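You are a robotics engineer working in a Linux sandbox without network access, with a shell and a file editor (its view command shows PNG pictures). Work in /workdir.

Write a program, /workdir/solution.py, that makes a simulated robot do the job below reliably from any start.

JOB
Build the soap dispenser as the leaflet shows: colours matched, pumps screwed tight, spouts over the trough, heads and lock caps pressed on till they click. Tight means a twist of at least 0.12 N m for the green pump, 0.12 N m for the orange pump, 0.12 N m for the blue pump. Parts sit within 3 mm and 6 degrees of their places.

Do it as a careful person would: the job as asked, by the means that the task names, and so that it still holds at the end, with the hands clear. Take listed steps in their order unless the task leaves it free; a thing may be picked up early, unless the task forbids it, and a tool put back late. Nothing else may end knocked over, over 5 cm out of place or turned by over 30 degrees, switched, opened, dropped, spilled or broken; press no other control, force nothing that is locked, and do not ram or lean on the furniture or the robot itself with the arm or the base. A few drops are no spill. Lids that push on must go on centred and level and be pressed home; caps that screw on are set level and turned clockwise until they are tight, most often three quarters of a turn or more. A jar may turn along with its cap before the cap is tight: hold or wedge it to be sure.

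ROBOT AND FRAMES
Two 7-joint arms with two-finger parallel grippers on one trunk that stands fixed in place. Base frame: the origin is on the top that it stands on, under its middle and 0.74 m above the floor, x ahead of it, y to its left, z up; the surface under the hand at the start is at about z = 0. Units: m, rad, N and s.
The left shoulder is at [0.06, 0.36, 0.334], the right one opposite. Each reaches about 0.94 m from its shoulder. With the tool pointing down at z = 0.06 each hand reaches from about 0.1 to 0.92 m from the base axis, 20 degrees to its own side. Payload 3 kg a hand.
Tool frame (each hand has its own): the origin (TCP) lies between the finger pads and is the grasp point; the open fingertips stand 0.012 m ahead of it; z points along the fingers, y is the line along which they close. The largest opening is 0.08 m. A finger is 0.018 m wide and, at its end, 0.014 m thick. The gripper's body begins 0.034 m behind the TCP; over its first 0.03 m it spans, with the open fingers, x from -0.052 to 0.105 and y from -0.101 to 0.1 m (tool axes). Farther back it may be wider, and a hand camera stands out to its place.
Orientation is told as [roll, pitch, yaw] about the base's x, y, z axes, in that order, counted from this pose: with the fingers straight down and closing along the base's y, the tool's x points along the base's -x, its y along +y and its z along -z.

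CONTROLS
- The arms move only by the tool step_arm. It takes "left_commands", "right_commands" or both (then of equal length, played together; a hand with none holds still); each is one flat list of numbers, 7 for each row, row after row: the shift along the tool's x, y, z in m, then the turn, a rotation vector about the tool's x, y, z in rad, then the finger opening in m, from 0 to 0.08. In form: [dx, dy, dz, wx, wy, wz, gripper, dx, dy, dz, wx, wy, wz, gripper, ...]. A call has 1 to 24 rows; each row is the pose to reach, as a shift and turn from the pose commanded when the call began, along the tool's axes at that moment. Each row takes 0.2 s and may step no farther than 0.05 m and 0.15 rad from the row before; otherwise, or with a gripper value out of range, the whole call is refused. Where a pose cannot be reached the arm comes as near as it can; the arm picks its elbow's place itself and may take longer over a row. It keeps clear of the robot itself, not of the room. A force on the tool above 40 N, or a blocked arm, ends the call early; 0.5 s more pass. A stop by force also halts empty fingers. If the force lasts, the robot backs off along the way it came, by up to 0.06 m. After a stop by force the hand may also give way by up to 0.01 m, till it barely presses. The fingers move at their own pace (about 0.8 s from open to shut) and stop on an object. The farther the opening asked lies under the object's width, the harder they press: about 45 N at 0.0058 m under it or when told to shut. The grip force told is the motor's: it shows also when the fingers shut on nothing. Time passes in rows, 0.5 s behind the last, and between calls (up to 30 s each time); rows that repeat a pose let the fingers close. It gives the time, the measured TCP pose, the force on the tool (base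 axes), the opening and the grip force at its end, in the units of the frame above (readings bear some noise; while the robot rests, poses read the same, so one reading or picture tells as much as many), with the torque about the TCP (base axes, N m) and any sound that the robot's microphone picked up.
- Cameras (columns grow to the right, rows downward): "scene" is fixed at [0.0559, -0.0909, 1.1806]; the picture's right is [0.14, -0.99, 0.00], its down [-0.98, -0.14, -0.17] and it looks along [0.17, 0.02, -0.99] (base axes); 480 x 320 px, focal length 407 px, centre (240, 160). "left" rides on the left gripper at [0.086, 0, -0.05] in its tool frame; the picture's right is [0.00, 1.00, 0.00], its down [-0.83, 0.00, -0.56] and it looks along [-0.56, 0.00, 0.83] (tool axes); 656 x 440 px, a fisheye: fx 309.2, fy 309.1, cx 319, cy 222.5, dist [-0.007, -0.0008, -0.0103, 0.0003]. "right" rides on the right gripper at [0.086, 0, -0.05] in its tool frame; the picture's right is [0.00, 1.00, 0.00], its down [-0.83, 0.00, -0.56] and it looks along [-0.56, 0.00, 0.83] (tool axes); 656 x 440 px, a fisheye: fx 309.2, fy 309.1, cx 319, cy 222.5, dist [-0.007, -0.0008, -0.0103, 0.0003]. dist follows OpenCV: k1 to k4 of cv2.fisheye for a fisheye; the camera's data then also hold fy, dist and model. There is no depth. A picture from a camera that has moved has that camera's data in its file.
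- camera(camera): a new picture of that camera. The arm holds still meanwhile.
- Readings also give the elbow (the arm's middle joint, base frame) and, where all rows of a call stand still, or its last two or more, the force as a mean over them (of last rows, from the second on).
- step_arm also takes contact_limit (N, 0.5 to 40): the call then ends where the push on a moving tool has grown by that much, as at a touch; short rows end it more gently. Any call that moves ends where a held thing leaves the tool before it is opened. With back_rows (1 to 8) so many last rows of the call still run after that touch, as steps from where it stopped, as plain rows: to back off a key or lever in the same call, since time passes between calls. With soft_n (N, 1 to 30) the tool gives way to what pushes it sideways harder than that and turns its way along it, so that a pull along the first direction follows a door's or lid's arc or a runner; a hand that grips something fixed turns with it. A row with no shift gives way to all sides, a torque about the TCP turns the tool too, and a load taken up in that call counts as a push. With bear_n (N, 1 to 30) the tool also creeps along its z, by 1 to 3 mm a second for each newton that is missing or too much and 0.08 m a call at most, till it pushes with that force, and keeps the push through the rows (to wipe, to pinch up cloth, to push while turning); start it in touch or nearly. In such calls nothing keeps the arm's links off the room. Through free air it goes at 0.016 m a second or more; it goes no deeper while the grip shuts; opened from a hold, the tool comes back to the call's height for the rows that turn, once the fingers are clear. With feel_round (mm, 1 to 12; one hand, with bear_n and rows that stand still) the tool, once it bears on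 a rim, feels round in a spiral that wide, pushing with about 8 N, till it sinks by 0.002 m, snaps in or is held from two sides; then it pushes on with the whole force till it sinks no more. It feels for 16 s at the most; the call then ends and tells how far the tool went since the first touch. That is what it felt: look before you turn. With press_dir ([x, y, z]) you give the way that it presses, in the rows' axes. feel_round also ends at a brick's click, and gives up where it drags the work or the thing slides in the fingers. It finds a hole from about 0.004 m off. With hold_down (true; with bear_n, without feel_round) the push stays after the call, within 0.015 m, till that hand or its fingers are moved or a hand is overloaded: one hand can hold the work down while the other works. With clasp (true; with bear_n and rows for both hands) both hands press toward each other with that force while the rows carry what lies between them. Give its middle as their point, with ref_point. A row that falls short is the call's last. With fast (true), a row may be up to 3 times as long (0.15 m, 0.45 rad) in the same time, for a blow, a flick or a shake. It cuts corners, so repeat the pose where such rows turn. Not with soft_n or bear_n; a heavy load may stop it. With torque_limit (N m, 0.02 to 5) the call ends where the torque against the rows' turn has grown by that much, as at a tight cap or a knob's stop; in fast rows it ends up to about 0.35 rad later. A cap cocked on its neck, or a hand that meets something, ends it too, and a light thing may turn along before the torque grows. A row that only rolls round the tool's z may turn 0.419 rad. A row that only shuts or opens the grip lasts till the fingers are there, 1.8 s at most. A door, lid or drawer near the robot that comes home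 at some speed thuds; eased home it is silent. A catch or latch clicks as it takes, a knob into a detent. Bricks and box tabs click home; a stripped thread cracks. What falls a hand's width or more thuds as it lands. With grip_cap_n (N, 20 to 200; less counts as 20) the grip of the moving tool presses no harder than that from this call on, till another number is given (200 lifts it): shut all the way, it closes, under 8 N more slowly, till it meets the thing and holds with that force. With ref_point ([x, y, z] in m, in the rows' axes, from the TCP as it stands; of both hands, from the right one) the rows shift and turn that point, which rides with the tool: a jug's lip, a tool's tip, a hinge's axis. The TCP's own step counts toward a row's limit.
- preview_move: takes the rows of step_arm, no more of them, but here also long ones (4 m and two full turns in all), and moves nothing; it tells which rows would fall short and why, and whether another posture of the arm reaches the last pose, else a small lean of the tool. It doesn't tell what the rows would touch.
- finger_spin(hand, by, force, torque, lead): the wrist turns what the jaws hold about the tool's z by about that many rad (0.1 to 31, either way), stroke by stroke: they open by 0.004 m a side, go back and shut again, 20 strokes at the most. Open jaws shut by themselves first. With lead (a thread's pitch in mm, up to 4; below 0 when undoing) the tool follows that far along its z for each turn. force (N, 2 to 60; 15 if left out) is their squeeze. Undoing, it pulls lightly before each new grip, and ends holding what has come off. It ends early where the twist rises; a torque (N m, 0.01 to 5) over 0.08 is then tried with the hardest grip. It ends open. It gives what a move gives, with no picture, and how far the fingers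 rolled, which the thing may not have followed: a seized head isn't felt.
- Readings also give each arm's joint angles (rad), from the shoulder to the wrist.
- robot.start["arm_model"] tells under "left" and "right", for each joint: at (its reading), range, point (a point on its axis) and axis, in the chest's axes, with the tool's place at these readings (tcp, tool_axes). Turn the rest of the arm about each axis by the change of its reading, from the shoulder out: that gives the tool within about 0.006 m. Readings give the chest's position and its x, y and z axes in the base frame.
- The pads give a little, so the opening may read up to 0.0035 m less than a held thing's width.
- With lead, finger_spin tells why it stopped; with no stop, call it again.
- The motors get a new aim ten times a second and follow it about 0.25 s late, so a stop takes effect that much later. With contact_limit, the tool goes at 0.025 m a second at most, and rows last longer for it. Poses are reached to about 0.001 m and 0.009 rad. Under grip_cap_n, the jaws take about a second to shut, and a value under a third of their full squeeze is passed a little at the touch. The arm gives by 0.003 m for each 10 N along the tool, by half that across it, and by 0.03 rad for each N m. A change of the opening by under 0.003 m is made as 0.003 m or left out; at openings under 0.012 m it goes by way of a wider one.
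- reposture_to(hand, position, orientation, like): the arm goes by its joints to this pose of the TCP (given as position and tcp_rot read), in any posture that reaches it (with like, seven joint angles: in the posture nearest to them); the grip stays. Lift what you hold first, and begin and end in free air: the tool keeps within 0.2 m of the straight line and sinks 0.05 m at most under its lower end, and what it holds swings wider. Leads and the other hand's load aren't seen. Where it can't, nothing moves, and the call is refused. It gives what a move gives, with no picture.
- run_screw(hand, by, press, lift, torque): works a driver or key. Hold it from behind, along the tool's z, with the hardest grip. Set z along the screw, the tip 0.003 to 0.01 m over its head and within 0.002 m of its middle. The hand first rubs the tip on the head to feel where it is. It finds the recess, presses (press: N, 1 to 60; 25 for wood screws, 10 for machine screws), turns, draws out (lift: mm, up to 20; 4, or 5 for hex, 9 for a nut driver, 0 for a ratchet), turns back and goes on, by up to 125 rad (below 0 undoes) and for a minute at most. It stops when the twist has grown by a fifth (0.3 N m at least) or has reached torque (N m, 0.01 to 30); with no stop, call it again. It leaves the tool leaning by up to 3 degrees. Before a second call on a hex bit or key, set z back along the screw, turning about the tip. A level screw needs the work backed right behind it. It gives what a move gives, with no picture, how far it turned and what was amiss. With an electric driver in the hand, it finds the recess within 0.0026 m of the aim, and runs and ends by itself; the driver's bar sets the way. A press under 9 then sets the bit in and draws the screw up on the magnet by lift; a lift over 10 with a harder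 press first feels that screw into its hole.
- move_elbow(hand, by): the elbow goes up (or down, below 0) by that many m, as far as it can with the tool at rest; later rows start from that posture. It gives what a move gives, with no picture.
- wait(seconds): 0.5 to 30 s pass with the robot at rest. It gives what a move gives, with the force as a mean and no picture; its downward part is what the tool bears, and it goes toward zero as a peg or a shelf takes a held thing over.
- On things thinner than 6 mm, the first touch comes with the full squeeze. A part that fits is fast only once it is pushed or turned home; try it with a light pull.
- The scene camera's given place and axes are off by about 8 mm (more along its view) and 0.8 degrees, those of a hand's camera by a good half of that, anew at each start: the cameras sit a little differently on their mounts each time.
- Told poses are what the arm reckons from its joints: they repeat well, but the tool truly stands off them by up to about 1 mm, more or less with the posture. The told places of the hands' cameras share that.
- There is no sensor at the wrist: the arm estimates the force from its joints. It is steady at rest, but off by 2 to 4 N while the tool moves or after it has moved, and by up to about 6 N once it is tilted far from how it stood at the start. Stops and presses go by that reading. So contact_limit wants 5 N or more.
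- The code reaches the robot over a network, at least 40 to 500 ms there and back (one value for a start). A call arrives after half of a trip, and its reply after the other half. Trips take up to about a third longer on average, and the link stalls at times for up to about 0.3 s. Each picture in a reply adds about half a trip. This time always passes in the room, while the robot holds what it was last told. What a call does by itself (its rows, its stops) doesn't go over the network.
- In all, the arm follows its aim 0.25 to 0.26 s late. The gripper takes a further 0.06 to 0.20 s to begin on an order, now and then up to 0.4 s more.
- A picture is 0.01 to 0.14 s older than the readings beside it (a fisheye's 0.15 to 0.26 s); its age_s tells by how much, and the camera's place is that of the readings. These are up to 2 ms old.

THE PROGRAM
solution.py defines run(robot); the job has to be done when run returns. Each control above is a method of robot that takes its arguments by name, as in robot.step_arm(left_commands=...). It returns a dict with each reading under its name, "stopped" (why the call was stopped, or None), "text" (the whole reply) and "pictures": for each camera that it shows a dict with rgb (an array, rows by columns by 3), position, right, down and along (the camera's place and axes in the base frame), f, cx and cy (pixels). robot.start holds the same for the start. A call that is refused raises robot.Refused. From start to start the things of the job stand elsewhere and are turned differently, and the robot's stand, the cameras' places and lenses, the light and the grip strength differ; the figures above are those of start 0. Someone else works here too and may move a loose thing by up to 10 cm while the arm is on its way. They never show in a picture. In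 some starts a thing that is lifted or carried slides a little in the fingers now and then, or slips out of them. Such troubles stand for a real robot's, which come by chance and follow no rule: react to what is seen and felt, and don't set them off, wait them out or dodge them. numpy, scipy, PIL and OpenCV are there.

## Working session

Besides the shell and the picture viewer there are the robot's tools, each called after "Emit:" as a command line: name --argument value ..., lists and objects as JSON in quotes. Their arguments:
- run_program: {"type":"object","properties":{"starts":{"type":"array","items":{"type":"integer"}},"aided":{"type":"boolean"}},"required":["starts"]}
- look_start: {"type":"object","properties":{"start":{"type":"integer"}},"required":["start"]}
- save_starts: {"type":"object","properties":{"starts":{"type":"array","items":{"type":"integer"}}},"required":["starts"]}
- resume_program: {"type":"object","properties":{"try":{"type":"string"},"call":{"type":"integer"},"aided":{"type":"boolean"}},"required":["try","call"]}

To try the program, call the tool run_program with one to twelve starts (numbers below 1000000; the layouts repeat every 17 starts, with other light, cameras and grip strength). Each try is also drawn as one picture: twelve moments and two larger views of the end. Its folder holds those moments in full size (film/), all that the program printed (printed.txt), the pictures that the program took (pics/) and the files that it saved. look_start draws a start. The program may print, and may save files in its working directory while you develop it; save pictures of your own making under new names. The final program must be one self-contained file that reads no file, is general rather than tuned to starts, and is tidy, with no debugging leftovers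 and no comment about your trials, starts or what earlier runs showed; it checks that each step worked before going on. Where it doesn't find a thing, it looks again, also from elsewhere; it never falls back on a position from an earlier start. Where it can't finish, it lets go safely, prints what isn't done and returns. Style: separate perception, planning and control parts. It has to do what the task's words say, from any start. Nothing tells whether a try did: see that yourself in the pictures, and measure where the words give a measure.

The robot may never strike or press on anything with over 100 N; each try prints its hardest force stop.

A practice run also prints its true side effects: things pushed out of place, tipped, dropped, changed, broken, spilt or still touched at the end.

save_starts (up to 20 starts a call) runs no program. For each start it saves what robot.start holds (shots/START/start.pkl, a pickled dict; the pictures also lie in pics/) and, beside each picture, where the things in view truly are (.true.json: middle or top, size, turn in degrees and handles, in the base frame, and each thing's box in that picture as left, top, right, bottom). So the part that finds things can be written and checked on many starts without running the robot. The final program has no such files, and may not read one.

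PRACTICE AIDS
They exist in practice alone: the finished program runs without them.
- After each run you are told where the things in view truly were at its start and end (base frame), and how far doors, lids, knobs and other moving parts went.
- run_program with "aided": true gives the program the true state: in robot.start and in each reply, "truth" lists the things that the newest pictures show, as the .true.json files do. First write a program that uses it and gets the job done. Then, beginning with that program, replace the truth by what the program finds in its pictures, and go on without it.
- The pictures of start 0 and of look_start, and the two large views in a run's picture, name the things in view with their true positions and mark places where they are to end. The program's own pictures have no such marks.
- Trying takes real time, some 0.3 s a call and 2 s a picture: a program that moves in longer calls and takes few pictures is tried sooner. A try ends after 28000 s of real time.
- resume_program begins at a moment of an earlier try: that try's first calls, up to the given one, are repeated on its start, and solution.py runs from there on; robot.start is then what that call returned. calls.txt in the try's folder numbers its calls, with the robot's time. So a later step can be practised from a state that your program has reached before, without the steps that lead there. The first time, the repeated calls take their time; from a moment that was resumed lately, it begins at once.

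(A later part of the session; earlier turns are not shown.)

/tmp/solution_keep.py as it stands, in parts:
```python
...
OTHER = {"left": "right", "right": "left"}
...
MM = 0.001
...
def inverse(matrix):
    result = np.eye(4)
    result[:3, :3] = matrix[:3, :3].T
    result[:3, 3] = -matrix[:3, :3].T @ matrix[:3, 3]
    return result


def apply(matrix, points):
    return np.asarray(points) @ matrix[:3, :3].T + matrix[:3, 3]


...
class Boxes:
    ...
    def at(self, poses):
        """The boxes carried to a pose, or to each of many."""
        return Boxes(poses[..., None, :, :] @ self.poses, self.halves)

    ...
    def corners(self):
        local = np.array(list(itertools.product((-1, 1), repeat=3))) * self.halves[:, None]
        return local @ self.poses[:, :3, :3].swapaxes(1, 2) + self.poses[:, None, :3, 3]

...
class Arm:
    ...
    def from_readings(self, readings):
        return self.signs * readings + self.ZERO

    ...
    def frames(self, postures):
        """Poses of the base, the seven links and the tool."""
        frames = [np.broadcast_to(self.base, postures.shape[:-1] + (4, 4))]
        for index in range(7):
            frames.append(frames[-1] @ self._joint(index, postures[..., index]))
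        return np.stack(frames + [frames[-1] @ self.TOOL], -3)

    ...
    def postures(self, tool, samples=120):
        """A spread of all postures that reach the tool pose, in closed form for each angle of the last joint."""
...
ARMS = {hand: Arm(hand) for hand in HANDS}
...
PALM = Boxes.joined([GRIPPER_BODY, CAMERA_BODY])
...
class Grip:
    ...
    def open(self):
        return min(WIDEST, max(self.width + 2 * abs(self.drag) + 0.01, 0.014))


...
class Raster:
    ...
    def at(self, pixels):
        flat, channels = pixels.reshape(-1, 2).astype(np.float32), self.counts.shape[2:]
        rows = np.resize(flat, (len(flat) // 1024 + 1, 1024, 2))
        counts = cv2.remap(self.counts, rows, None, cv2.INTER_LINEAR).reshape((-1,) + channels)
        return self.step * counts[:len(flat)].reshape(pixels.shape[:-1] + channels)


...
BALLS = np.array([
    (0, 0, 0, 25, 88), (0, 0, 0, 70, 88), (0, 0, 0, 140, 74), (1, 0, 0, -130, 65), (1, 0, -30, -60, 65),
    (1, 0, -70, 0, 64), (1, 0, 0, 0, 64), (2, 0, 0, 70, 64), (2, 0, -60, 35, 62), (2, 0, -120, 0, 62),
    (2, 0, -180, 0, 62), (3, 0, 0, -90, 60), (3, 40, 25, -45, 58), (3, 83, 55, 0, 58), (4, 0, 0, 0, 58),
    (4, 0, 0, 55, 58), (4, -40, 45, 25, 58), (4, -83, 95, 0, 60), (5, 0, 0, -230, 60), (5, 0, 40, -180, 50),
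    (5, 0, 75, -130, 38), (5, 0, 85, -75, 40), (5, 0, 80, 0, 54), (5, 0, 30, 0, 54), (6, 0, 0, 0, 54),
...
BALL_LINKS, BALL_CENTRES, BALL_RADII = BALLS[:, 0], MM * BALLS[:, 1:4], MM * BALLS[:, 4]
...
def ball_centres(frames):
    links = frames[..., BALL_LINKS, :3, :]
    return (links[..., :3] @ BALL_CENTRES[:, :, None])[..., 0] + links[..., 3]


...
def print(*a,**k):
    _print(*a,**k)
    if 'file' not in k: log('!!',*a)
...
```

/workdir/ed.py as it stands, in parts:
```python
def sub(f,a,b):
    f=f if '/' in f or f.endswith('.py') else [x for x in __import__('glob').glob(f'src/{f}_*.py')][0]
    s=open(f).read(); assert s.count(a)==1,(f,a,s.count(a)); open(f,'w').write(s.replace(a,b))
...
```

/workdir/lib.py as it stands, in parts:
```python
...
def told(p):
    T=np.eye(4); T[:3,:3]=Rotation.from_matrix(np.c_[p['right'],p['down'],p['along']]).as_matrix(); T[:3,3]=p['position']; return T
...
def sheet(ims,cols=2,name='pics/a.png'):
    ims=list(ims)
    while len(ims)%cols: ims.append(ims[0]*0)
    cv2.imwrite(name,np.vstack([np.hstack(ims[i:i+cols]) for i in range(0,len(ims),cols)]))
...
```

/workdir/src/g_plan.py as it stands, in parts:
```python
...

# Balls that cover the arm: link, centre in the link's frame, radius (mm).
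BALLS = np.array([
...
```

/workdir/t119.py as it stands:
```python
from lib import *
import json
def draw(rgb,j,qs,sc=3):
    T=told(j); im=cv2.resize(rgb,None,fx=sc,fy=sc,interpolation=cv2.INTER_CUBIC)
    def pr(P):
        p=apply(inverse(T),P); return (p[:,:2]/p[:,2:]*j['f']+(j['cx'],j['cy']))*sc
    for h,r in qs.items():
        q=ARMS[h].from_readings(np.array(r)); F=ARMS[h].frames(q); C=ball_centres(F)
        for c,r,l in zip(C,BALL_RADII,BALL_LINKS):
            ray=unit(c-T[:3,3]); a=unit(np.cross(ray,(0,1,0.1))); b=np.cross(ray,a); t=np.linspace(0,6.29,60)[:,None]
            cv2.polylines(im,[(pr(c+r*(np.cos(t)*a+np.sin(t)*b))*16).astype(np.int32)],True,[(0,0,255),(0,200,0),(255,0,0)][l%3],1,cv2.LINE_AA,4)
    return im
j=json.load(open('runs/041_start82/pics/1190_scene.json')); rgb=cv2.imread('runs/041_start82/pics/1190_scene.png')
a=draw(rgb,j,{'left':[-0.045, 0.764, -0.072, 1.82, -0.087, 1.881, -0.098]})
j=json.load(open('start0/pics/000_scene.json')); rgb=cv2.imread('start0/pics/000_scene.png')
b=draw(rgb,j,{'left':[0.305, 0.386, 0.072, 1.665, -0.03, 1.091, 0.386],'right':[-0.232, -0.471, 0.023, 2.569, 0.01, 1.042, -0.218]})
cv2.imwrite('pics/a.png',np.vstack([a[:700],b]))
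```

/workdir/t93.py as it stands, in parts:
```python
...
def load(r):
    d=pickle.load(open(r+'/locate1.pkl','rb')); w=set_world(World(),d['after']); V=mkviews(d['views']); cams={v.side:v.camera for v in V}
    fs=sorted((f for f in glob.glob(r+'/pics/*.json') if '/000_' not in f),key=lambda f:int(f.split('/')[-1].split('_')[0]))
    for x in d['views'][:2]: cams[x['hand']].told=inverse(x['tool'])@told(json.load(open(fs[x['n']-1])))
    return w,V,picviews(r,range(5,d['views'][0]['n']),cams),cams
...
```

View /workdir/pics/a.png

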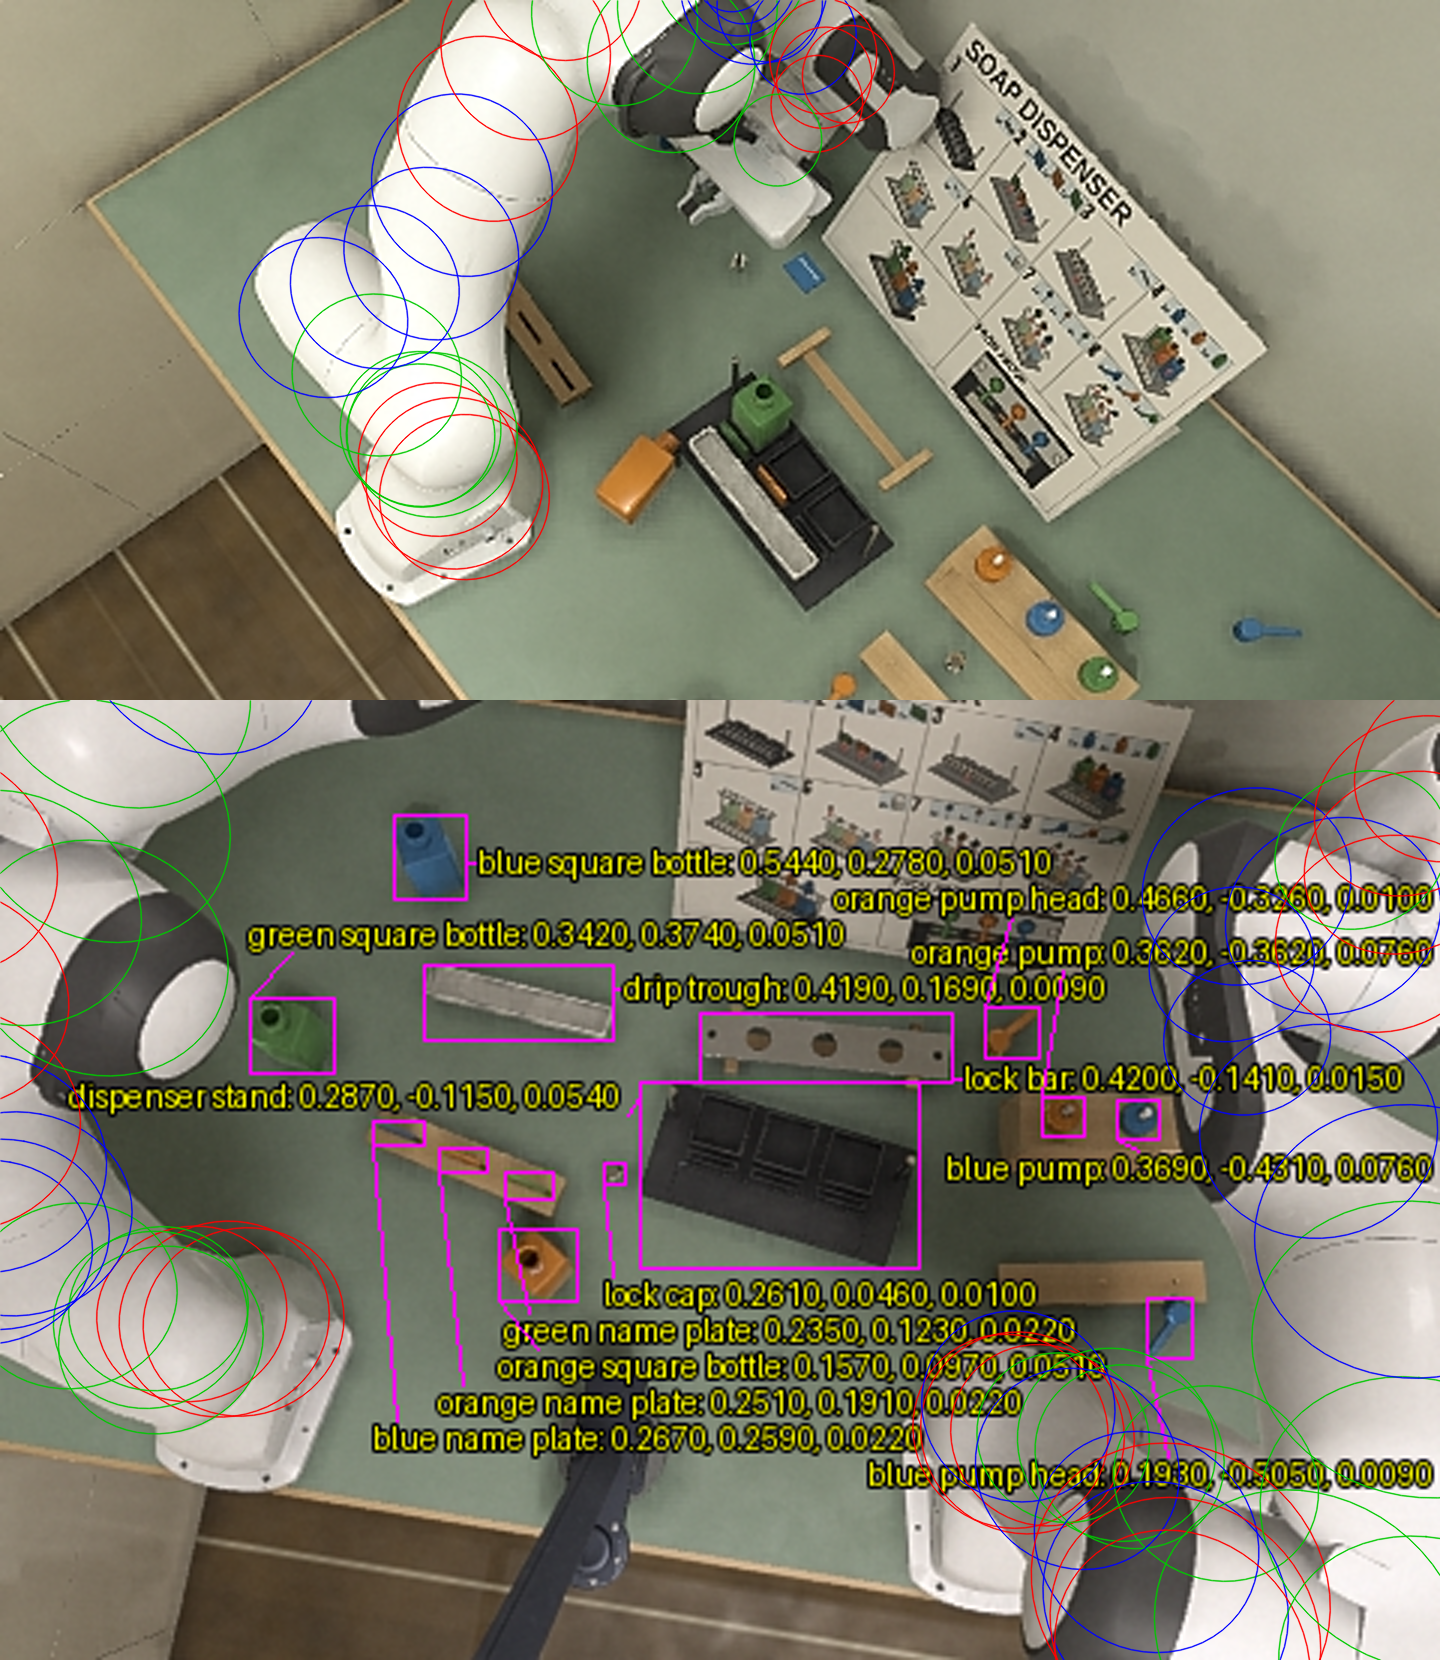

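```bash
cd /workdir && grep -n "ball_centres\|BALL_CENTRES" src/*.py dev/*.py lib.py; cat ed.py; grep -n "PALM" -A8 src/e_view.py | head -40
```

```text
src/g_plan.py:13:BALL_LINKS, BALL_CENTRES, BALL_RADII = BALLS[:, 0], MM * BALLS[:, 1:4], MM * BALLS[:, 4]
src/g_plan.py:38:def ball_centres(frames):
src/g_plan.py:40:    return (links[..., :3] @ BALL_CENTRES[:, :, None])[..., 0] + links[..., 3]
src/g_plan.py:50:    return np.vstack([np.c_[ball_centres(ARMS[hand].frames(postures[hand])), BALL_RADII] for hand in HANDS])
src/g_plan.py:69:        self.other_centres = ball_centres(frames)
src/g_plan.py:82:        centres = ball_centres(frames)
src/g_plan.py:147:            tools, balls = frames[:, -1], (ball_centres(frames)[..., 2] - BALL_RADII)[:, MOVING_BALLS]
def sub(f,a,b):
    f=f if '/' in f or f.endswith('.py') else [x for x in __import__('glob').glob(f'src/{f}_*.py')][0]
    s=open(f).read(); assert s.count(a)==1,(f,a,s.count(a)); open(f,'w').write(s.replace(a,b))
def cut(f,a,b,new):
    f=f if '/' in f or f.endswith('.py') else [x for x in __import__('glob').glob(f'src/{f}_*.py')][0]
    s=open(f).read(); assert s.count(a)==1,(f,a,s.count(a)); i=s.index(a); j=s.index(b,i+1) if b else len(s); open(f,'w').write(s[:i]+new+s[j:])
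53:        self.hand = Boxes.joined([fingers(max(opening, 0.0085)).grown(1.5 * MM), PALM[:1]])     # leaves a slit to see a thin load
54:        self.loaded_hand = Boxes.joined([fingers(opening).grown(1.5 * MM), PALM[:1]] + ([load.grown(MM)] if load else []))
55-        rgb = picture["rgb"].astype(np.float32) + 4
56-        self.image = Raster(cv2.GaussianBlur(16 * np.sqrt(rgb), (0, 0), 0.6))
57-        logs = np.log(cv2.GaussianBlur(rgb, (0, 0), 0.8))
58-        self.raw_tint = Raster(logs[..., ::2] - logs[..., 1:2])
59-        usual = cv2.medianBlur(cv2.cvtColor(picture["rgb"], cv2.COLOR_RGB2GRAY), 71)
60-        usual = np.log(np.maximum(usual, np.percentile(usual, 75), dtype=np.float32) + 4)
61-        self.glare = Raster(np.clip((logs[..., 1] - usual - 0.15) / 0.15, 0, 1))
62-
```

```bash
cd /workdir && grep -n "^PALM" -B4 -A12 src/*.py | cut -c1-200; python - <<'EOF'
from ed import *
sub('g','''# Balls that cover the arm: link, centre in the link's frame, radius (mm).''','''# Balls that cover the right arm: link, centre in the link's frame, radius (mm). The left arm is its mirror image.''')
sub('g','''BALL_LINKS, BALL_CENTRES, BALL_RADII = BALLS[:, 0], MM * BALLS[:, 1:4], MM * BALLS[:, 4]
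''','''BALL_LINKS, BALL_RADII = BALLS[:, 0], MM * BALLS[:, 4]
MIRROR = np.where(np.isin(BALL_LINKS, (2, 4, 6))[:, None], (1, 1, -1), (1, -1, 1))
BALL_CENTRES = {"right": MM * BALLS[:, 1:4], "left": MM * BALLS[:, 1:4] * MIRROR}
''')
sub('g','''def ball_centres(frames):
    links = frames[..., BALL_LINKS, :3, :]
    return (links[..., :3] @ BALL_CENTRES[:, :, None])[..., 0] + links[..., 3]''','''def ball_centres(hand, frames):
    links = frames[..., BALL_LINKS, :3, :]
    return (links[..., :3] @ BALL_CENTRES[hand][:, :, None])[..., 0] + links[..., 3]''')
sub('g','ball_centres(ARMS[hand].frames(postures[hand]))','ball_centres(hand, ARMS[hand].frames(postures[hand]))')
sub('g','self.other_centres = ball_centres(frames)','self.other_centres = ball_centres(OTHER[hand], frames)')
sub('g','        centres = ball_centres(frames)','        centres = ball_centres(self.arm.hand, frames)')
sub('g','(ball_centres(frames)[..., 2] - BALL_RADII)','(ball_centres(self.arm.hand, frames)[..., 2] - BALL_RADII)')
EOF
sed -i 's/C=ball_centres(F)/C=ball_centres(h,F)/' t119.py; python t119.py; python - <<'EOF'
import cv2
a=cv2.imread('/workdir/pics/a.png'); cv2.imwrite('/workdir/pics/a.png',a[:1100,:1100])
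EOF
```

```text
src/d_kit.py-12-GRIPPER_BODY = Boxes.spanning(MM * np.array([
src/d_kit.py-13-    ((-22, 22), (-103, 102), (-110, -34)), ((-32, 32), (-45, 45), (-126, -90)), ((-52, -20), (-17, 17), (-80, -45)),
src/d_kit.py-14-    ((20, 85), (-8, 8), (-95, -62)), ((-22, 22), (-90, -40), (-145, -100))]))
src/d_kit.py-15-CAMERA_BODY = Boxes.spanning(MM * np.array([((-26, 8.6), (-17, 17), (-25.5, -2))])).at(pose((0.086, 0, -0.05), (0, -0.594, 0)))
src/d_kit.py:16:PALM = Boxes.joined([GRIPPER_BODY, CAMERA_BODY])
src/d_kit.py-17-
src/d_kit.py-18-
src/d_kit.py-19-def fingers(opening):
src/d_kit.py-20-    """Boxes round the two fingers in the tool's frame, from the tips to the knuckles."""
src/d_kit.py-21-    steps = ((9, 0, 14.5, -7, 12), (10, 0, 20, -16, -7), (11, 0, 27, -34, -16))
src/d_kit.py-22-    return Boxes.spanning([((-half * MM, half * MM), (side * (opening / 2 + inner * MM), side * (opening / 2 + outer * MM)),
src/d_kit.py-23-                            (back * MM, front * MM)) for side in (-1, 1) for half, inner, outer, back, front in steps])
src/d_kit.py-24-
src/d_kit.py-25-
src/d_kit.py-26-@dataclass(eq=False)
src/d_kit.py-27-class Grip:
src/d_kit.py-28-    """A way to hold a part."""
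--
src/g_plan.py-21-       ((-0.25, 0), (-0.035, 0.035), (0.3, 1.2))])
src/g_plan.py-22-ROBOT_FEET = Boxes.joined([ROBOT_FITTINGS, Boxes.spanning([((-0.03, 0.13), (side * 0.285, side * 0.435), (0, 0.1)) for side in (-1, 1)])])
src/g_plan.py-23-
src/g_plan.py-24-FINGER_GAP = 0.0008     # least room at work: for the fingers,
src/g_plan.py:25:PALM_GAP = 0.0025       # for the rest of the hand,
src/g_plan.py-26-LINK_GAP = 0.02         # and for the arm
src/g_plan.py-27-SELF_GAP = 0.0145       # between the parts of one arm
src/g_plan.py-28-OTHER_GAP = 0.03        # between the two arms
src/g_plan.py-29-TRAVEL_GAP = 0.025      # room wanted round the hand and its load on the way
src/g_plan.py-30-JOINT_SLACK = 0.05
src/g_plan.py-31-AGILITY = 0.035
src/g_plan.py-32-ROLL = 0.02             # how far a part may settle after it is laid down
src/g_plan.py-33-PARK = np.array([0, -0.55, 0, -1.75, 0, 1.2, math.pi / 4])
src/g_plan.py-34-PEER = np.array([0, -0.4, 0, -1.9, 0, 0.95, math.pi / 4])
src/g_plan.py-35-DOWNWARD = 0.6          # pitch of the tool at which its camera looks straight down
src/g_plan.py-36-
src/g_plan.py-37-
```

View /workdir/pics/a.png

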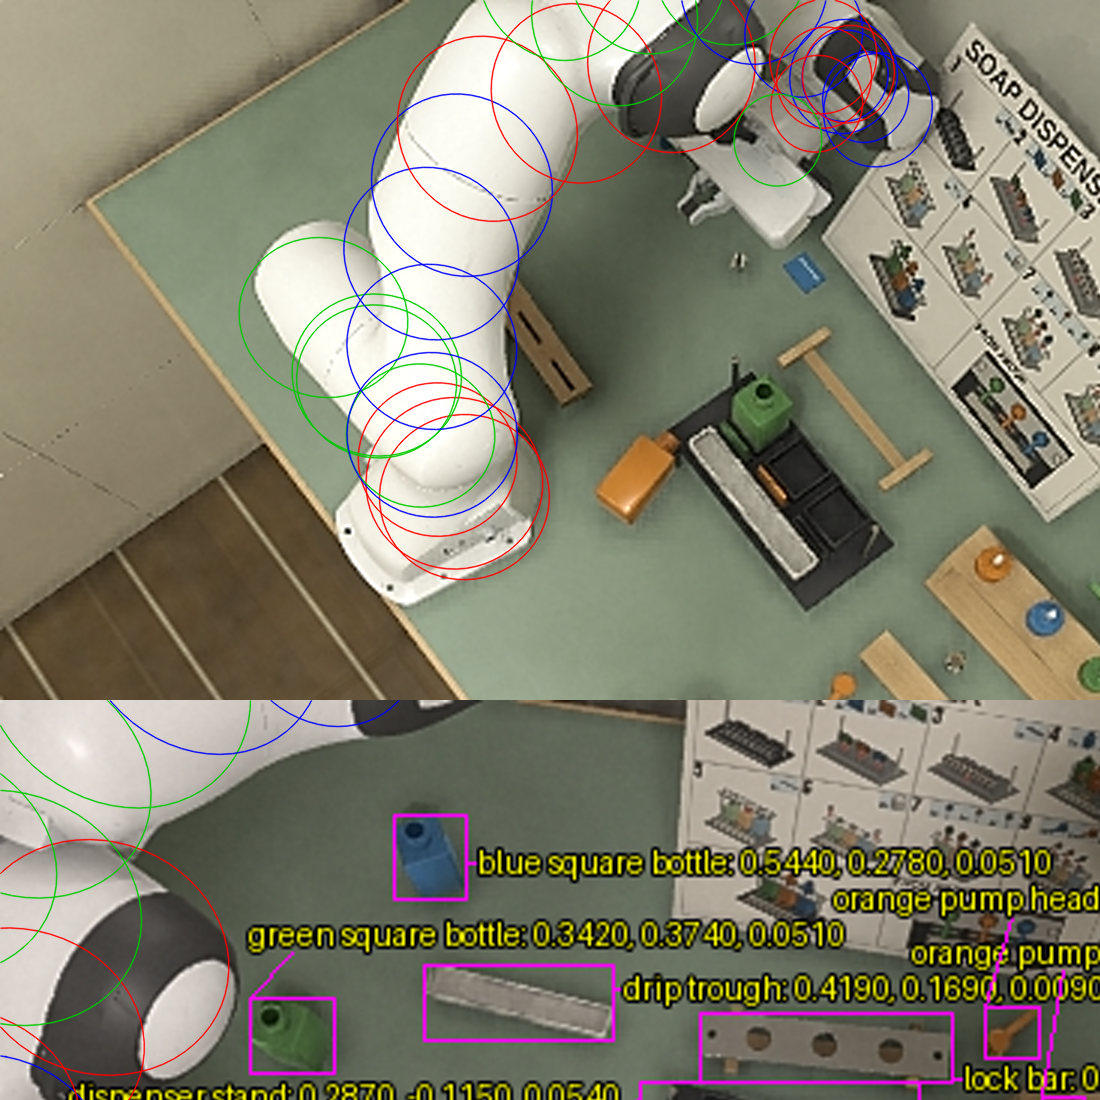

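```bash
cd /workdir && cat > t120.py <<'EOF'
from lib import *
import json
def draw(rgb,j,qs,sc=8):
    T=told(j); im=cv2.resize(rgb,None,fx=sc,fy=sc,interpolation=cv2.INTER_CUBIC); raw=im.copy()
    def pr(P):
        p=apply(inverse(T),P); return (p[:,:2]/p[:,2:]*j['f']+(j['cx'],j['cy']))*sc
    for h,r in qs.items():
        q=ARMS[h].from_readings(np.array(r)); F=ARMS[h].frames(q)
        for k,c in enumerate(PALM.at(F[-1]).corners()):
            for i in range(8):
                for b in (1,2,4):
                    if not i&b: cv2.polylines(im,[(pr(c[[i,i|b]])*16).astype(np.int32)],False,(0,0,255) if k==4 else (255,0,255),1,cv2.LINE_AA,4)
    return raw,im
j=json.load(open('runs/041_start82/pics/1190_scene.json')); rgb=cv2.imread('runs/041_start82/pics/1190_scene.png')
a,b=draw(rgb,j,{'left':[-0.045, 0.764, -0.072, 1.82, -0.087, 1.881, -0.098]})
cv2.imwrite('pics/a.png',np.hstack([a[:750,1750:2550],b[:750,1750:2550]]))
EOF
python t120.py
```

```text
(no output)
```

View /workdir/pics/a.png

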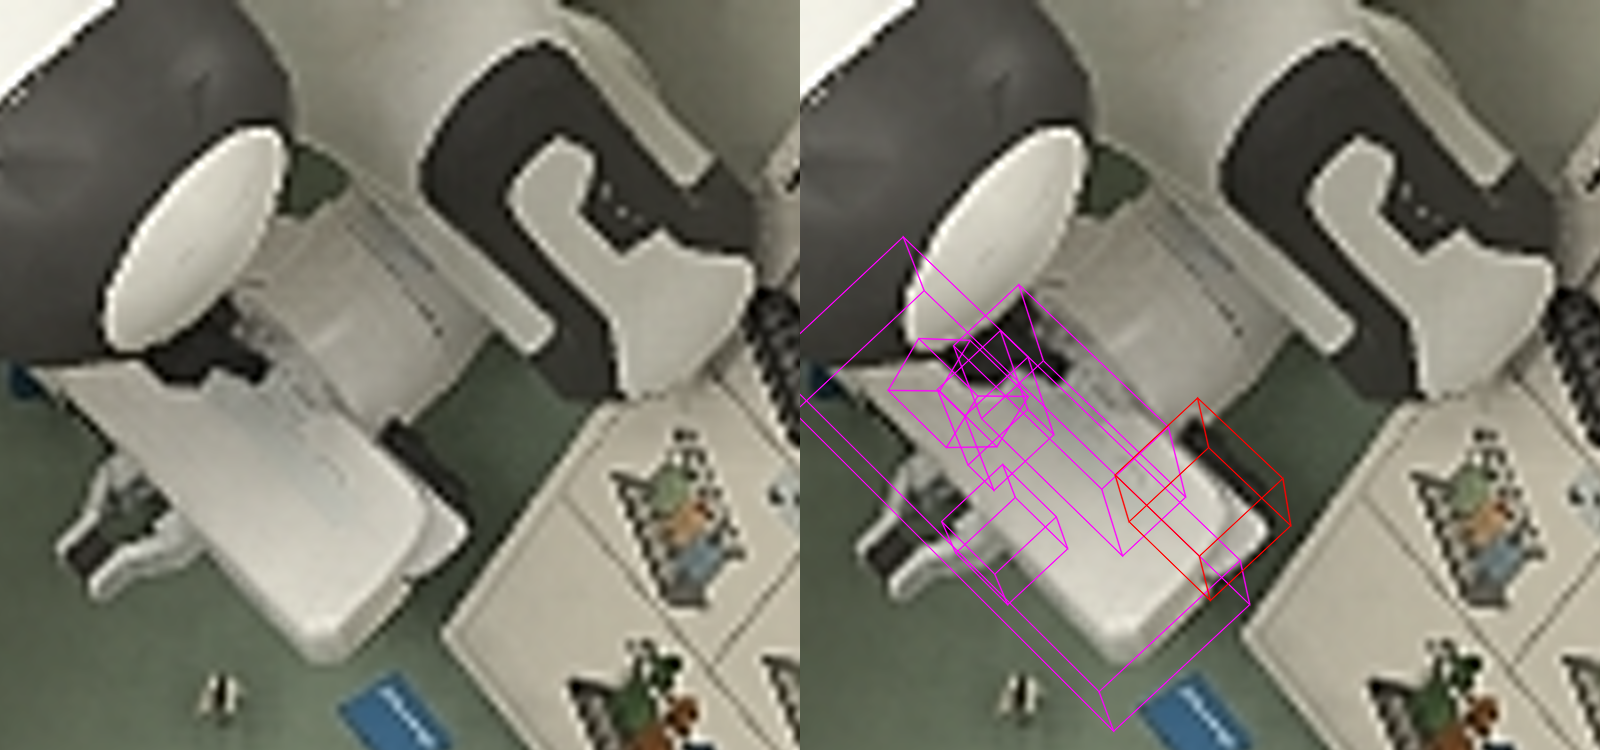

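```bash
cd /workdir && cat > t121.py <<'EOF'
from lib import *
out=[]
for f in sorted(glob.glob('shots/*/start.pkl')):
    s=pickle.load(open(f,'rb')); j=s['pictures']['scene']; T=told(j); sc=6
    def pr(P):
        p=apply(inverse(T),P); return (p[:,:2]/p[:,2:]*j['f']+(j['cx'],j['cy']))*sc
    for h in ('right',):
        q=ARMS[h].from_readings(np.array(s[h+'_joint angles'])); F=ARMS[h].frames(q)
        c=pr(apply(F[-1],np.array([[0,0,-0.1]])))[0]
        if not(200<c[0]<480*sc-200 and 150<c[1]<320*sc-150): continue
        im=cv2.resize(j['rgb'][...,::-1],None,fx=sc,fy=sc,interpolation=cv2.INTER_CUBIC)
        for k,cc in enumerate(PALM.at(F[-1]).corners()):
            for i in range(8):
                for b in (1,2,4):
                    if not i&b and k in(0,4): cv2.polylines(im,[(pr(cc[[i,i|b]])*16).astype(np.int32)],False,(0,0,255) if k==4 else (255,0,255),1,cv2.LINE_AA,4)
        M=np.array([[0.6,0,200-0.6*c[0]],[0,0.6,200-0.6*c[1]]]); out.append(cv2.warpAffine(im,M,(400,400)))
print(len(out)); sheet(out[:8],4)
EOF
python t121.py
```

```text
7
```

View /workdir/pics/a.png

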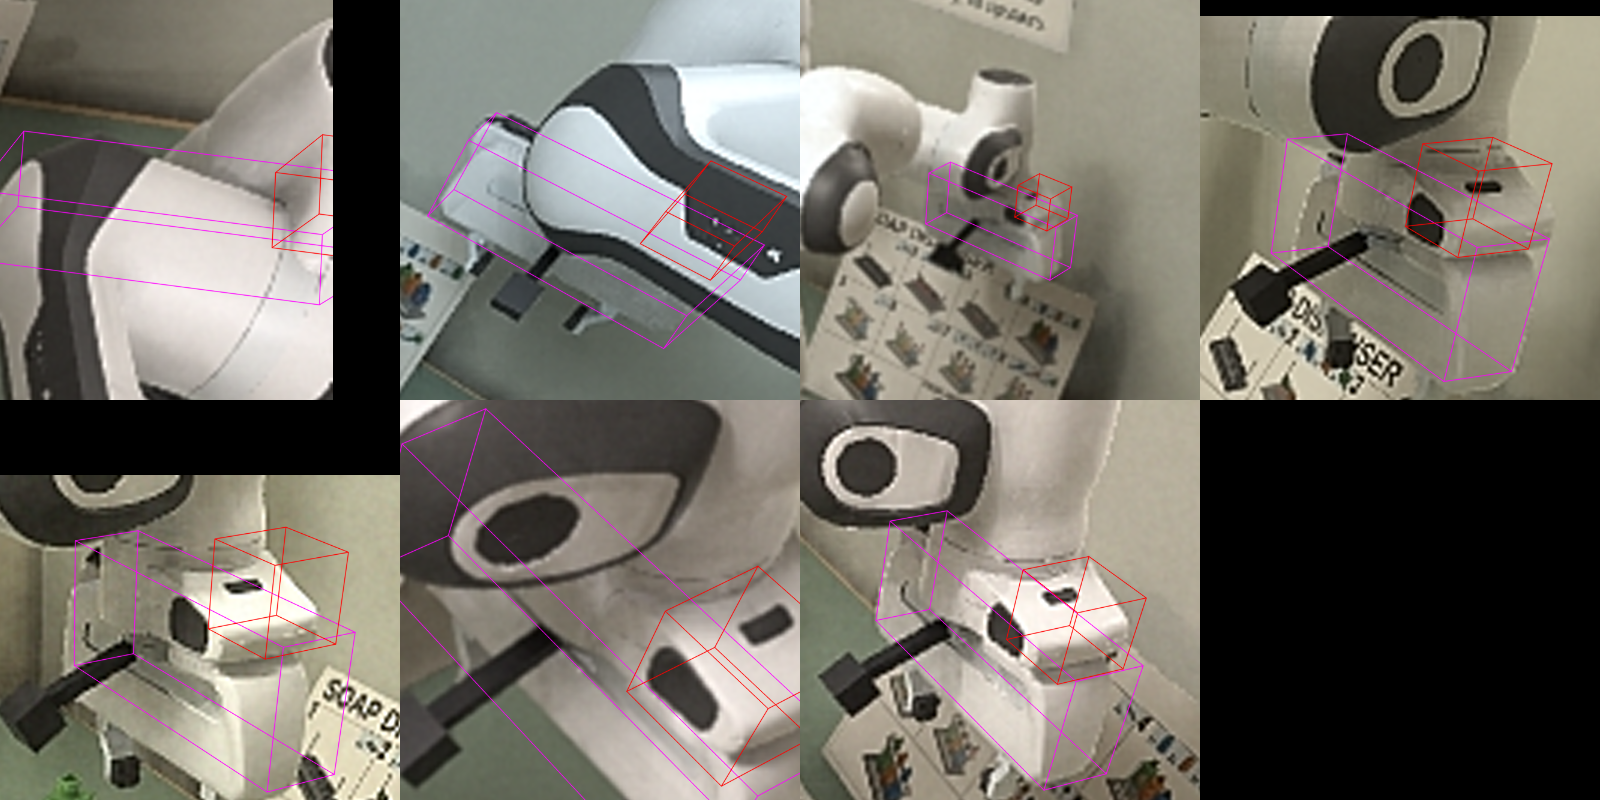

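```bash
cd /workdir && python - <<'EOF'
from ed import *
sub('d','((-22, 22), (-90, -40), (-145, -100))','((-25, 32), (-90, 90), (-145, -100))')
EOF
cat t21.py; (python t21.py 0 1 2 3 4 5 6 7 8 > o1.txt 2>&1 &) ; python t21.py 9 10 11 12 13 14 15 16 > o2.txt 2>&1; sleep 20; cat o1.txt o2.txt | cut -c1-260
```

```text
from lib import *
for i in map(int,sys.argv[1:]):
    w=found(i); out=[]; t=time.time()
    if i in (6,13):
        for c,P in zip(w.of_kind(CAP),[P for k,c,P in Ls[i] if k=='lock cap']): c.pose=P
    for p in w.parts:
        for k in range(4):
            T=next_transfer(w,p)
            nm=lambda p:p.kind.name.split()[-1][:4]
            if not T: out.append(nm(p)+':NONE'); break
            out.append((nm(p) if T.seats else 'RELAY-'+nm(T.part))+f":{T.hand[0]}{T.grip.cost:.1f}+{T.take.cost:.1f}+{T.leave.cost:.1f}"*bool(T.cost>2.5 or not T.seats))
            T.part.pose=T.leave.place; T.part.on=None
            if T.seats: break
        p.pose=w.goal(p); p.on=w.stand
    print(i,' '.join(out),round(time.time()-t),flush=True)
Still running in the background as job /tmp/bash_jobs.1000/f2306f7ae147 (pid 17166).
```

```bash
cd /workdir && sed -n 24,200p src/d_kit.py
```

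```text
@dataclass(eq=False)
class Grip:
    """A way to hold a part."""
    tool: np.ndarray    # the tool's pose in the part's frame
    width: float        # between the pads
    cost: float
    drag: float = 0.0   # the hand comes down that far to one side, and the closing fingers draw the part over
    slew: float = 0.0   # it comes down that much askew, and they turn the part square

    @property
    def landing(self):
        """The tool's pose in the part's frame before the fingers close."""
        aside = self.tool @ planar(y=self.drag)
        return planar(*aside[:3, 3], self.slew) @ shifted(aside, -aside[:3, 3])

    @property
    def rough(self):
        """Good enough to bring the part out into the open, but not to fit it."""
        return self.cost >= ROUGH

    @property
    def open(self):
        return min(WIDEST, max(self.width + 2 * abs(self.drag) + 0.01, 0.014))


def grips(tips, width, yaws, cost=0.0, xs=(0,), y=0.0, drags=(0,), tilts=TILTS):
    """Grips from above at each tilt, with the lowest corner of the fingers at the height tips. In mm and degrees."""
    def height(tilt):
        return tips * MM + FINGER_AHEAD * math.cos(tilt) + FINGER_HALF_WIDTH * abs(math.sin(tilt))

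    return [Grip(planar(x * MM, y * MM, height(tilt), math.radians(yaw)) @ TOOL_DOWN @ pose(turn=(0, tilt, 0)),
                 width * MM, cost + 1.5 * abs(tilt), drag * MM) for x in xs for drag in drags for yaw in yaws for tilt in tilts]


def side_grips(tips, width, aside, cost=1.0, y=0.0, yaw=0.0, tilts=(60, 75, 90, -47)):
    """Grips that come low from one side, that far off the middle, and so also reach the part when that side is up."""
    return [grip for tilt in tilts for grip in grips(tips, width, [yaw + 180 * (tilt < 0)], cost, [aside], y, tilts=np.radians([tilt]))]


def turning_grips(tips, width, aside, y=0.0, yaw=0.0):
    """Side grips that keep clear of the table before and after nearly a quarter turn. Higher tips allow more tilt."""
    return side_grips(tips, width, aside, ROUGH, y, yaw, (49.4 + tips, -31.4 - tips))


def when(rest, some_grips):
    """Grips that are told for a part as it lies in the rest."""
    return [replace(grip, tool=inverse(rest) @ grip.tool) for grip in some_grips]


def edge_grips(cost, tilts, x=0.0, z=16.3, rolls=(0,)):
    """Grips on a plate that may lie flat, reaching just past its middle: across its length, or rolled, across its height."""
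    for tilt, roll in itertools.product(np.radians(tilts), np.radians(rolls)):
        tool = pose((x * MM, 0, z * MM), (0, roll, 0)) @ planar(yaw=math.pi / 2) @ TOOL_DOWN @ pose(turn=(0, tilt, 0))
        reach = FINGER_AHEAD * abs(tool[1, 2]) + FINGER_HALF_WIDTH * abs(tool[1, 0])
        yield Grip(shifted(tool, (0, np.sign(tool[1, 2]) * (MM - reach), 0)), (32 if roll else 44) * MM, cost)


@dataclass(eq=False)
class Kind:
    """What is known of a kind of thing beforehand."""
    name: str
    shape: Shape
    turns: int = 2           # it looks the same after this share of a full turn
    grips: tuple = ()
    pinches: tuple = ()      # opposite faces: the axis between them, their distance, the box of the points midway (mm)
    entry: float = 0.0       # how far it goes down into or over its seat
    snag: float = 0.012      # the least height over its seat at which it can snag
    proud: float = 0.0       # how far it stands over its seat before it is pressed or screwed home
    fall: float = 0.0        # how far over its seat it may be let go
    give: tuple = (0, 0, 3)  # how it may move between the fingers, as for spread
    lift: float = 0.004      # how far it has to rise to come free of where it is kept
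    level: float = 0.0       # height in mm at which its outline from above is sought
    sure: float = 0.45       # support from which its fit is believed
    matte: bool = True       # its upward faces are brighter than its walls
    tint: str = "grey"       # of a thing without a colour of its own
    rests: tuple = (UPRIGHT,)     # ways in which it may rest, over a point of the table
    falls: tuple = ()        # more of them, after a fall
    lays: tuple = ()         # ways in which it may be laid down to be taken anew
    twins: tuple = (0.0,)    # turns after which its outline from above may be mistaken for itself

    @property
    def fine_grips(self):
        return [grip for grip in self.grips if not grip.rough]

    @property
    def symmetries(self):
        return [planar(yaw=2 * math.pi * step / self.turns) for step in range(self.turns)]


BAYS = dict(zip(COLOURS, (-66, 0, 66)))
POSTS = (-113, 113)
DECK, FLOOR, POCKET_Y, SLOT_Y, RECESS_Y = 8.5, 10.2, 26.8, -9.5, -36.6
SHOULDER, BAR_THICKNESS = 82.3, 6.0
ROUND = 24
CLUTTER = 0.11      # height of the things that anybody may have moved


def resting(height, roll=0.0, pitch=0.0):
    return pose((0, 0, height * MM), (math.radians(roll), 0, 0)) @ pose(turn=(0, math.radians(pitch), 0))


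def stand_shape():
    shape = Shape(4.0).box(0, 0, 0, DECK, 253, 121.2).frame(0, RECESS_Y, DECK, 13.9, 193.2, 34.6, 2.2)
    for x in BAYS.values():
        shape.frame(x, POCKET_Y, DECK, 29.6, 47.6, 47.6, 3.1).frame(x, SLOT_Y, DECK, 19.5, 45.5, 5, 3.3)
    for x in POSTS:
        shape.cylinder(x, POCKET_Y, DECK, 106.6, 3.6, foot=False, plain=True)
    return shape


def bar_shape():
    shape = Shape(3.0).box(0, 0, 0, 6.7, 248.4, 46.3)
    for x, radius in [(x, 12.9) for x in BAYS.values()] + [(x, 4.4) for x in POSTS]:
        shape.hole(x, 0, -50, 6.7, radius)
    return shape


STAND = Kind("stand", stand_shape(), turns=1, level=6, twins=(0, math.pi))
FLAT = resting(2, 90)
RIGHTING = [*edge_grips(2.2, [57], z=24.5), *edge_grips(2.2, [-39], z=28.5)]     # they can stand a flat plate up
FETCHING = [grip for x, z, rolls in ((0, 16, [0]), (0, 7, [0]), (0, 26, [0]), (0, 16.3, [90]), (13, 16.3, [90]), (-13, 16.3, [90]))
            for tilts, cost in (([90, -90], ROUGH), ([70, -70, 110, -110], ROUGH + 0.5)) for grip in edge_grips(cost, tilts, x, z, rolls)]
PLATE = Kind("name plate", Shape(1.5).box(0, 0, 0.3, 32.3, 43.4, 4), entry=0.0107, fall=0.004, give=(3, 0, 3), lift=0.008,
             level=27, rests=(UPRIGHT, FLAT), falls=(resting(21.7, 0, 90),), lays=(FLAT,),
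             pinches=((1, 4, (-17, 0, 5), (17, 0, 28)), (0, 44, (0, 0, 5), (0, 0, 28)), (2, 32, (-17, 0, 16.3), (17, 0, 16.3))),
             grips=grips(17.5, 4, [0]) + grips(22.8, 4, [0], 0.8) + grips(17.5, 4, [0], 1, xs=(-14, 14)) + grips(22.8, 44, [90], 2)
             + RIGHTING + FETCHING)
CAPSIZED, ON_ITS_WALL = resting(16.9, 180), resting(16.1, 90)
TROUGH = Kind("trough", Shape(3.0).frame(0, 0, 0, 16.9, 184.6, 26.5, 2.85).solid(0, 0, 0, 2, 185, 27), entry=0.005,
              give=(3, 0, 4, 0, 1, 0.3), level=9, falls=(CAPSIZED, ON_ITS_WALL), lays=(resting(95.2, 0, -90),),
              pinches=((1, 32, (-88, 0, 4), (88, 0, 13)), (1, 2.7, (-80, -14.65, 8), (80, -14.65, 12)),
                       (2, 17, (-88, -14.65, 8.45), (88, -11, 8.45))),
              grips=grips(5.2, 2.7, [0, 180], y=-14.65) + grips(5.2, 2.7, [0, 180], 1, xs=(-45, 45), y=-14.65)
              + grips(5.2, 2.7, [90], 2, xs=(-93.65, 93.65)) + grips(3, 32, [0], ROUGH, xs=(0, -45, 45, -80, 80))
              + when(CAPSIZED, grips(3, 32, [0], ROUGH, xs=(-80, 80), tilts=TILTS[::2]))
              + when(ON_ITS_WALL, grips(17, 17, [0], ROUGH, xs=(-80, 80), y=-8.45, tilts=TILTS[::2])))
BOTTLE = Kind("bottle", Shape().box(0, 0, 0.7, 81.5, 44.6, 44.6).cylinder(0, 0, 81.5, 102, 11.6).hole(0, 0, 10, 102, 8.7),
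              turns=4, entry=0.0208, give=(2, 0, 3), level=42, sure=0.36,
              rests=(UPRIGHT, resting(22.7, 90)), lays=(resting(22.7, 90),), twins=(0, 0.5, -0.5),
              pinches=((1, 46, (-12, 0, 10), (12, 0, 72)), (1, 23.2, (0, 0, 88), (0, 0, 98))),
              grips=grips(70, 46, [0]) + side_grips(68, 46, 0, tilts=(60, 75, 90)) + grips(85, 23.2, [0, 22, 45, 68], ROUGH))
BAR = Kind("lock bar", bar_shape(), entry=0.0202, snag=0.006, fall=0.0065, give=(3, 0, 4, 0, 1.5, 0.3), level=3,
           rests=(UPRIGHT, resting(12)),
           pinches=((1, 46, (-110, 0, 3), (110, 0, 4)), (2, 6, (25, -15, 3.3), (41, 15, 3.3)), (2, 6, (86, -15, 3.3), (102, 15, 3.3))),
           grips=grips(-5, 46, [0]) + grips(1, 46, [0], 0.8) + grips(-4, 46, [0], ROUGH, xs=(0, -45, 45), drags=(0, -13, 13))
           + grips(1, 46, [0], ROUGH + 1, xs=(0, -45, 45), drags=(0, -13, 13))
           + grips(1, 44, [90], ROUGH + 1.5, xs=(-33, 33), tilts=TILTS[3:]))
CAP_OVER = resting(19.1, 180)
CAP = Kind("lock cap", Shape(1.2).cylinder(0, 0, 0, 15.4, 9.45).cylinder(0, 0, 15.4, 19.1, 6.6, foot=False, plain=True).socket(3.7),
           turns=ROUND, entry=0.0105, proud=0.002, level=18, sure=0.6, matte=False,
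           falls=(resting(9.45, 90), CAP_OVER), lays=(resting(11.8, 98),),
           pinches=((1, 19, (0, 0, 4), (0, 0, 12)), (2, 19.1, (-2, 0, 9.55), (2, 0, 9.55))),
           grips=grips(3, 19, [0]) + side_grips(3, 19, 6.6) + grips(8, 19, [0], ROUGH)
           + grips(6, 19, [0], ROUGH + 0.5, drags=(-25, 25)) + when(CAP_OVER, turning_grips(1.2, 19, 6)))
PUMP = Kind("pump", Shape(1.5).cylinder(0, 0, 0, 19, 16).cylinder(0, 0, 19, 25, 7.3)
            .cylinder(0, 0, 25, 36.5, 3.5, plain=True).cylinder(0, 0, -66, 0, 2.6, plain=True),
            turns=ROUND, entry=0.08, proud=0.0065, lift=0.068, level=9,
            rests=(resting(90),), falls=(resting(16.3, 84),), lays=(resting(16.3, 84),),
            pinches=((1, 32, (0, 0, 4), (0, 0, 15)), (2, 19, (11, 0, 9.5), (13, 0, 9.5)), (1, 7, (0, 0, 29), (0, 0, 33)),
                     (1, 5.2, (0, 0, -55), (0, 0, -36))),
            grips=grips(3, 32, [0]) + side_grips(3, 32, 1.5))
NODDING, HEAD_OVER = resting(5, 20), resting(19.5, 0, 180)
HEAD = Kind("pump head", Shape(1.5).cylinder(0, 0, 0, 14, 10.3).cylinder(0, 0, 14, 19.5, 11.5).box(0, -30.5, 13.2, 19.3, 6.6, 41)
            .socket(3.5), turns=1, entry=0.0115, proud=0.005, give=(0, 0, 0, 0, 0, 6), lift=0.01, level=15,
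            rests=(UPRIGHT, resting(8), NODDING), falls=(HEAD_OVER, resting(10.3, 9.2, 85), resting(10.3, 9.2, -85)),
            lays=(resting(15, 0, 100), resting(15, 0, -100)),
            pinches=((0, 23, (0, 0, 4), (0, 0, 16)), (1, 62.5, (0, -19.75, 16), (0, -19.75, 17)), (0, 6.6, (0, -45, 16), (0, -20, 17)),
                     (2, 19.5, (-4, -4, 9.75), (4, 4, 9.75)), (2, 6, (0, -42, 16.2), (0, -22, 16.2))),
            grips=grips(3, 23, [90, -90]) + grips(9, 23, [90, -90], 0.6) + grips(6, 23, [65, 115, -65, -115], 1.2)
            + grips(9, 62.5, [0, 180], ROUGH, y=-19.75) + grips(9, 6.6, [90, -90], ROUGH + 0.5, y=-30)
            + grips(6, 23, [90, -90], ROUGH + 0.5, drags=(-23, 23))
            + turning_grips(3, 62.5, 8, -19.75, 9.2) + turning_grips(3, 62.5, -8, -19.75, 170.8)
            + when(HEAD_OVER, turning_grips(1.2, 62.5, 3, -19.75) + turning_grips(1.2, 62.5, -3, -19.75, 180)))

HOLDER_SLOTS = [planar(x, 0, 0.006) for x in (-0.07, 0, 0.07)]
```

```bash
cd /workdir; cat o1.txt o2.txt | cut -c1-330; top -bn1 | head -12
```

```text
0 RELAY-bar:l0.0+0.1+0.3 plat plat plat trou bott bott bott bar cap cap pump pump pump head head head:r0.9+1.8+0.2 82
1 RELAY-bar:r0.0+0.3+0.3 RELAY-plat:l1.1+1.9+0.2 plat:l2.3+0.2+2.4 plat:l3.2+0.8+0.4 RELAY-plat:l1.2+0.4+0.2 plat:l0.0+0.1+2.5 trou:l1.6+0.2+2.8 bott:r1.2+1.9+0.4 bott:l0.9+0.2+2.3 bott bar cap cap pump pump pump head:l0.3+4.2+1.8 head head 288
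2 RELAY-bar:l0.0+0.3+0.3 plat plat plat:l2.3+1.6+0.2 trou bott bott bott bar cap cap pump pump pump RELAY-head:r4.3+2.0+0.2 head head head 48
3 RELAY-cap:l5.7+0.8+0.2 RELAY-head:r5.2+1.0+0.2 plat plat RELAY-plat:l2.2+0.4+0.5 plat trou bott bott bott bar cap cap pump pump pump head head:r0.6+1.6+0.6 head 73
4 plat plat plat trou bott bott bott RELAY-bar:l4.0+0.3+0.2 bar cap cap pump pump pump head head head 30
5 plat plat plat:l2.3+1.7+0.8 trou bott bott bott bar cap cap pump pump pump head:r2.1+2.3+0.8 head:r2.1+0.8+0.1 head 50
6 RELAY-bar:l0.0+0.4+0.3 plat plat plat trou:l0.6+0.1+1.8 bott bott bott bar cap cap:l1.2+1.3+0.2 pump pump pump head head:r1.8+0.5+0.2 head 42
9 RELAY-bar:r0.0+0.4+0.3 RELAY-plat:l3.2+0.8+0.1 plat plat:l3.2+0.6+0.4 plat:l0.9+0.5+1.3 trou:l1.3+0.3+1.8 bott bott bott bar cap cap pump pump pump head head head 48
10 RELAY-bar:l0.0+0.4+0.3 plat plat plat trou:r1.3+0.2+1.4 bott bott bott bar cap cap pump pump pump head head head 75
11 plat plat:r2.0+0.4+0.3 plat:l2.3+1.6+0.2 trou bott bott bott RELAY-bar:r6.1+0.3+0.3 bar cap cap pump pump pump head head:r0.9+2.3+0.1 head 45
12 RELAY-bar:l0.0+0.1+0.3 plat:l1.3+1.4+0.2 plat:l2.9+0.4+0.4 plat:r0.6+1.0+1.9 trou bott bott bott bar cap:r1.2+1.3+0.1 cap pump pump pump head head:r1.8+0.2+1.5 head 98
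13 RELAY-bar:r4.0+0.3+0.2 RELAY-plat:l2.2+1.3+0.4 plat plat:l0.3+2.2+1.3 RELAY-plat:l2.2+0.6+0.4 plat trou bott bott bott bar cap cap pump pump pump RELAY-head:l4.0+0.1+0.6 head head:l0.6+1.9+0.3 head 68
14 RELAY-bar:r0.0+0.1+0.8 plat:r2.6+1.2+0.9 plat:l0.3+2.1+0.7 plat:l0.9+0.3+1.3 trou bott bott bott bar cap cap pump pump pump RELAY-head:l4.0+0.2+1.1 head head head 71
15 plat plat plat:r0.3+1.1+2.0 trou bott bott bott RELAY-bar:l4.0+0.3+0.2 bar cap cap pump pump pump head:r2.4+1.9+1.2 head head:l1.8+0.5+0.2 56
16 RELAY-bar:r0.0+0.4+0.3 plat:l0.9+2.7+1.4 plat:l1.7+0.6+0.8 plat trou bott bott bott bar cap cap pump pump pump head head head 110
top - 01:44:48 up 20:45,  0 users,  load average: 1.59, 1.68, 1.00
Tasks: 82 total, 2 running, 80 sleep, 0 d-sleep, 0 stopped, 0 zombie
%Cpu(s): 52.5 us,  0.0 sy,  0.0 ni, 47.5 id,  0.0 wa,  0.0 hi,  0.0 si,  0.0 st 
MiB Mem :   3984.7 total,   2577.8 free,    485.2 used,   1193.3 buff/cache     
MiB Swap:      0.0 total,      0.0 free,      0.0 used.   3499.6 avail Mem 

  PID USER      PR  NI    VIRT    RES    SHR S  %CPU  %MEM     TIME+ COMMAND
17171 agent     20   0  528572 136832  51068 R  99.0   3.4  10:26.32 python3.13
    1 root      10 -10   69732  16568   9984 S   5.0   0.4   7:54.38 process_a+
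    2 root      20   0       0      0      0 S   0.0   0.0   0:00.02 kthreadd
    3 root      20   0       0      0      0 S   0.0   0.0   0:00.00 pool_work+
    4 root       0 -20       0      0      0 I   0.0   0.0   0:00.00 kworker/R+
```

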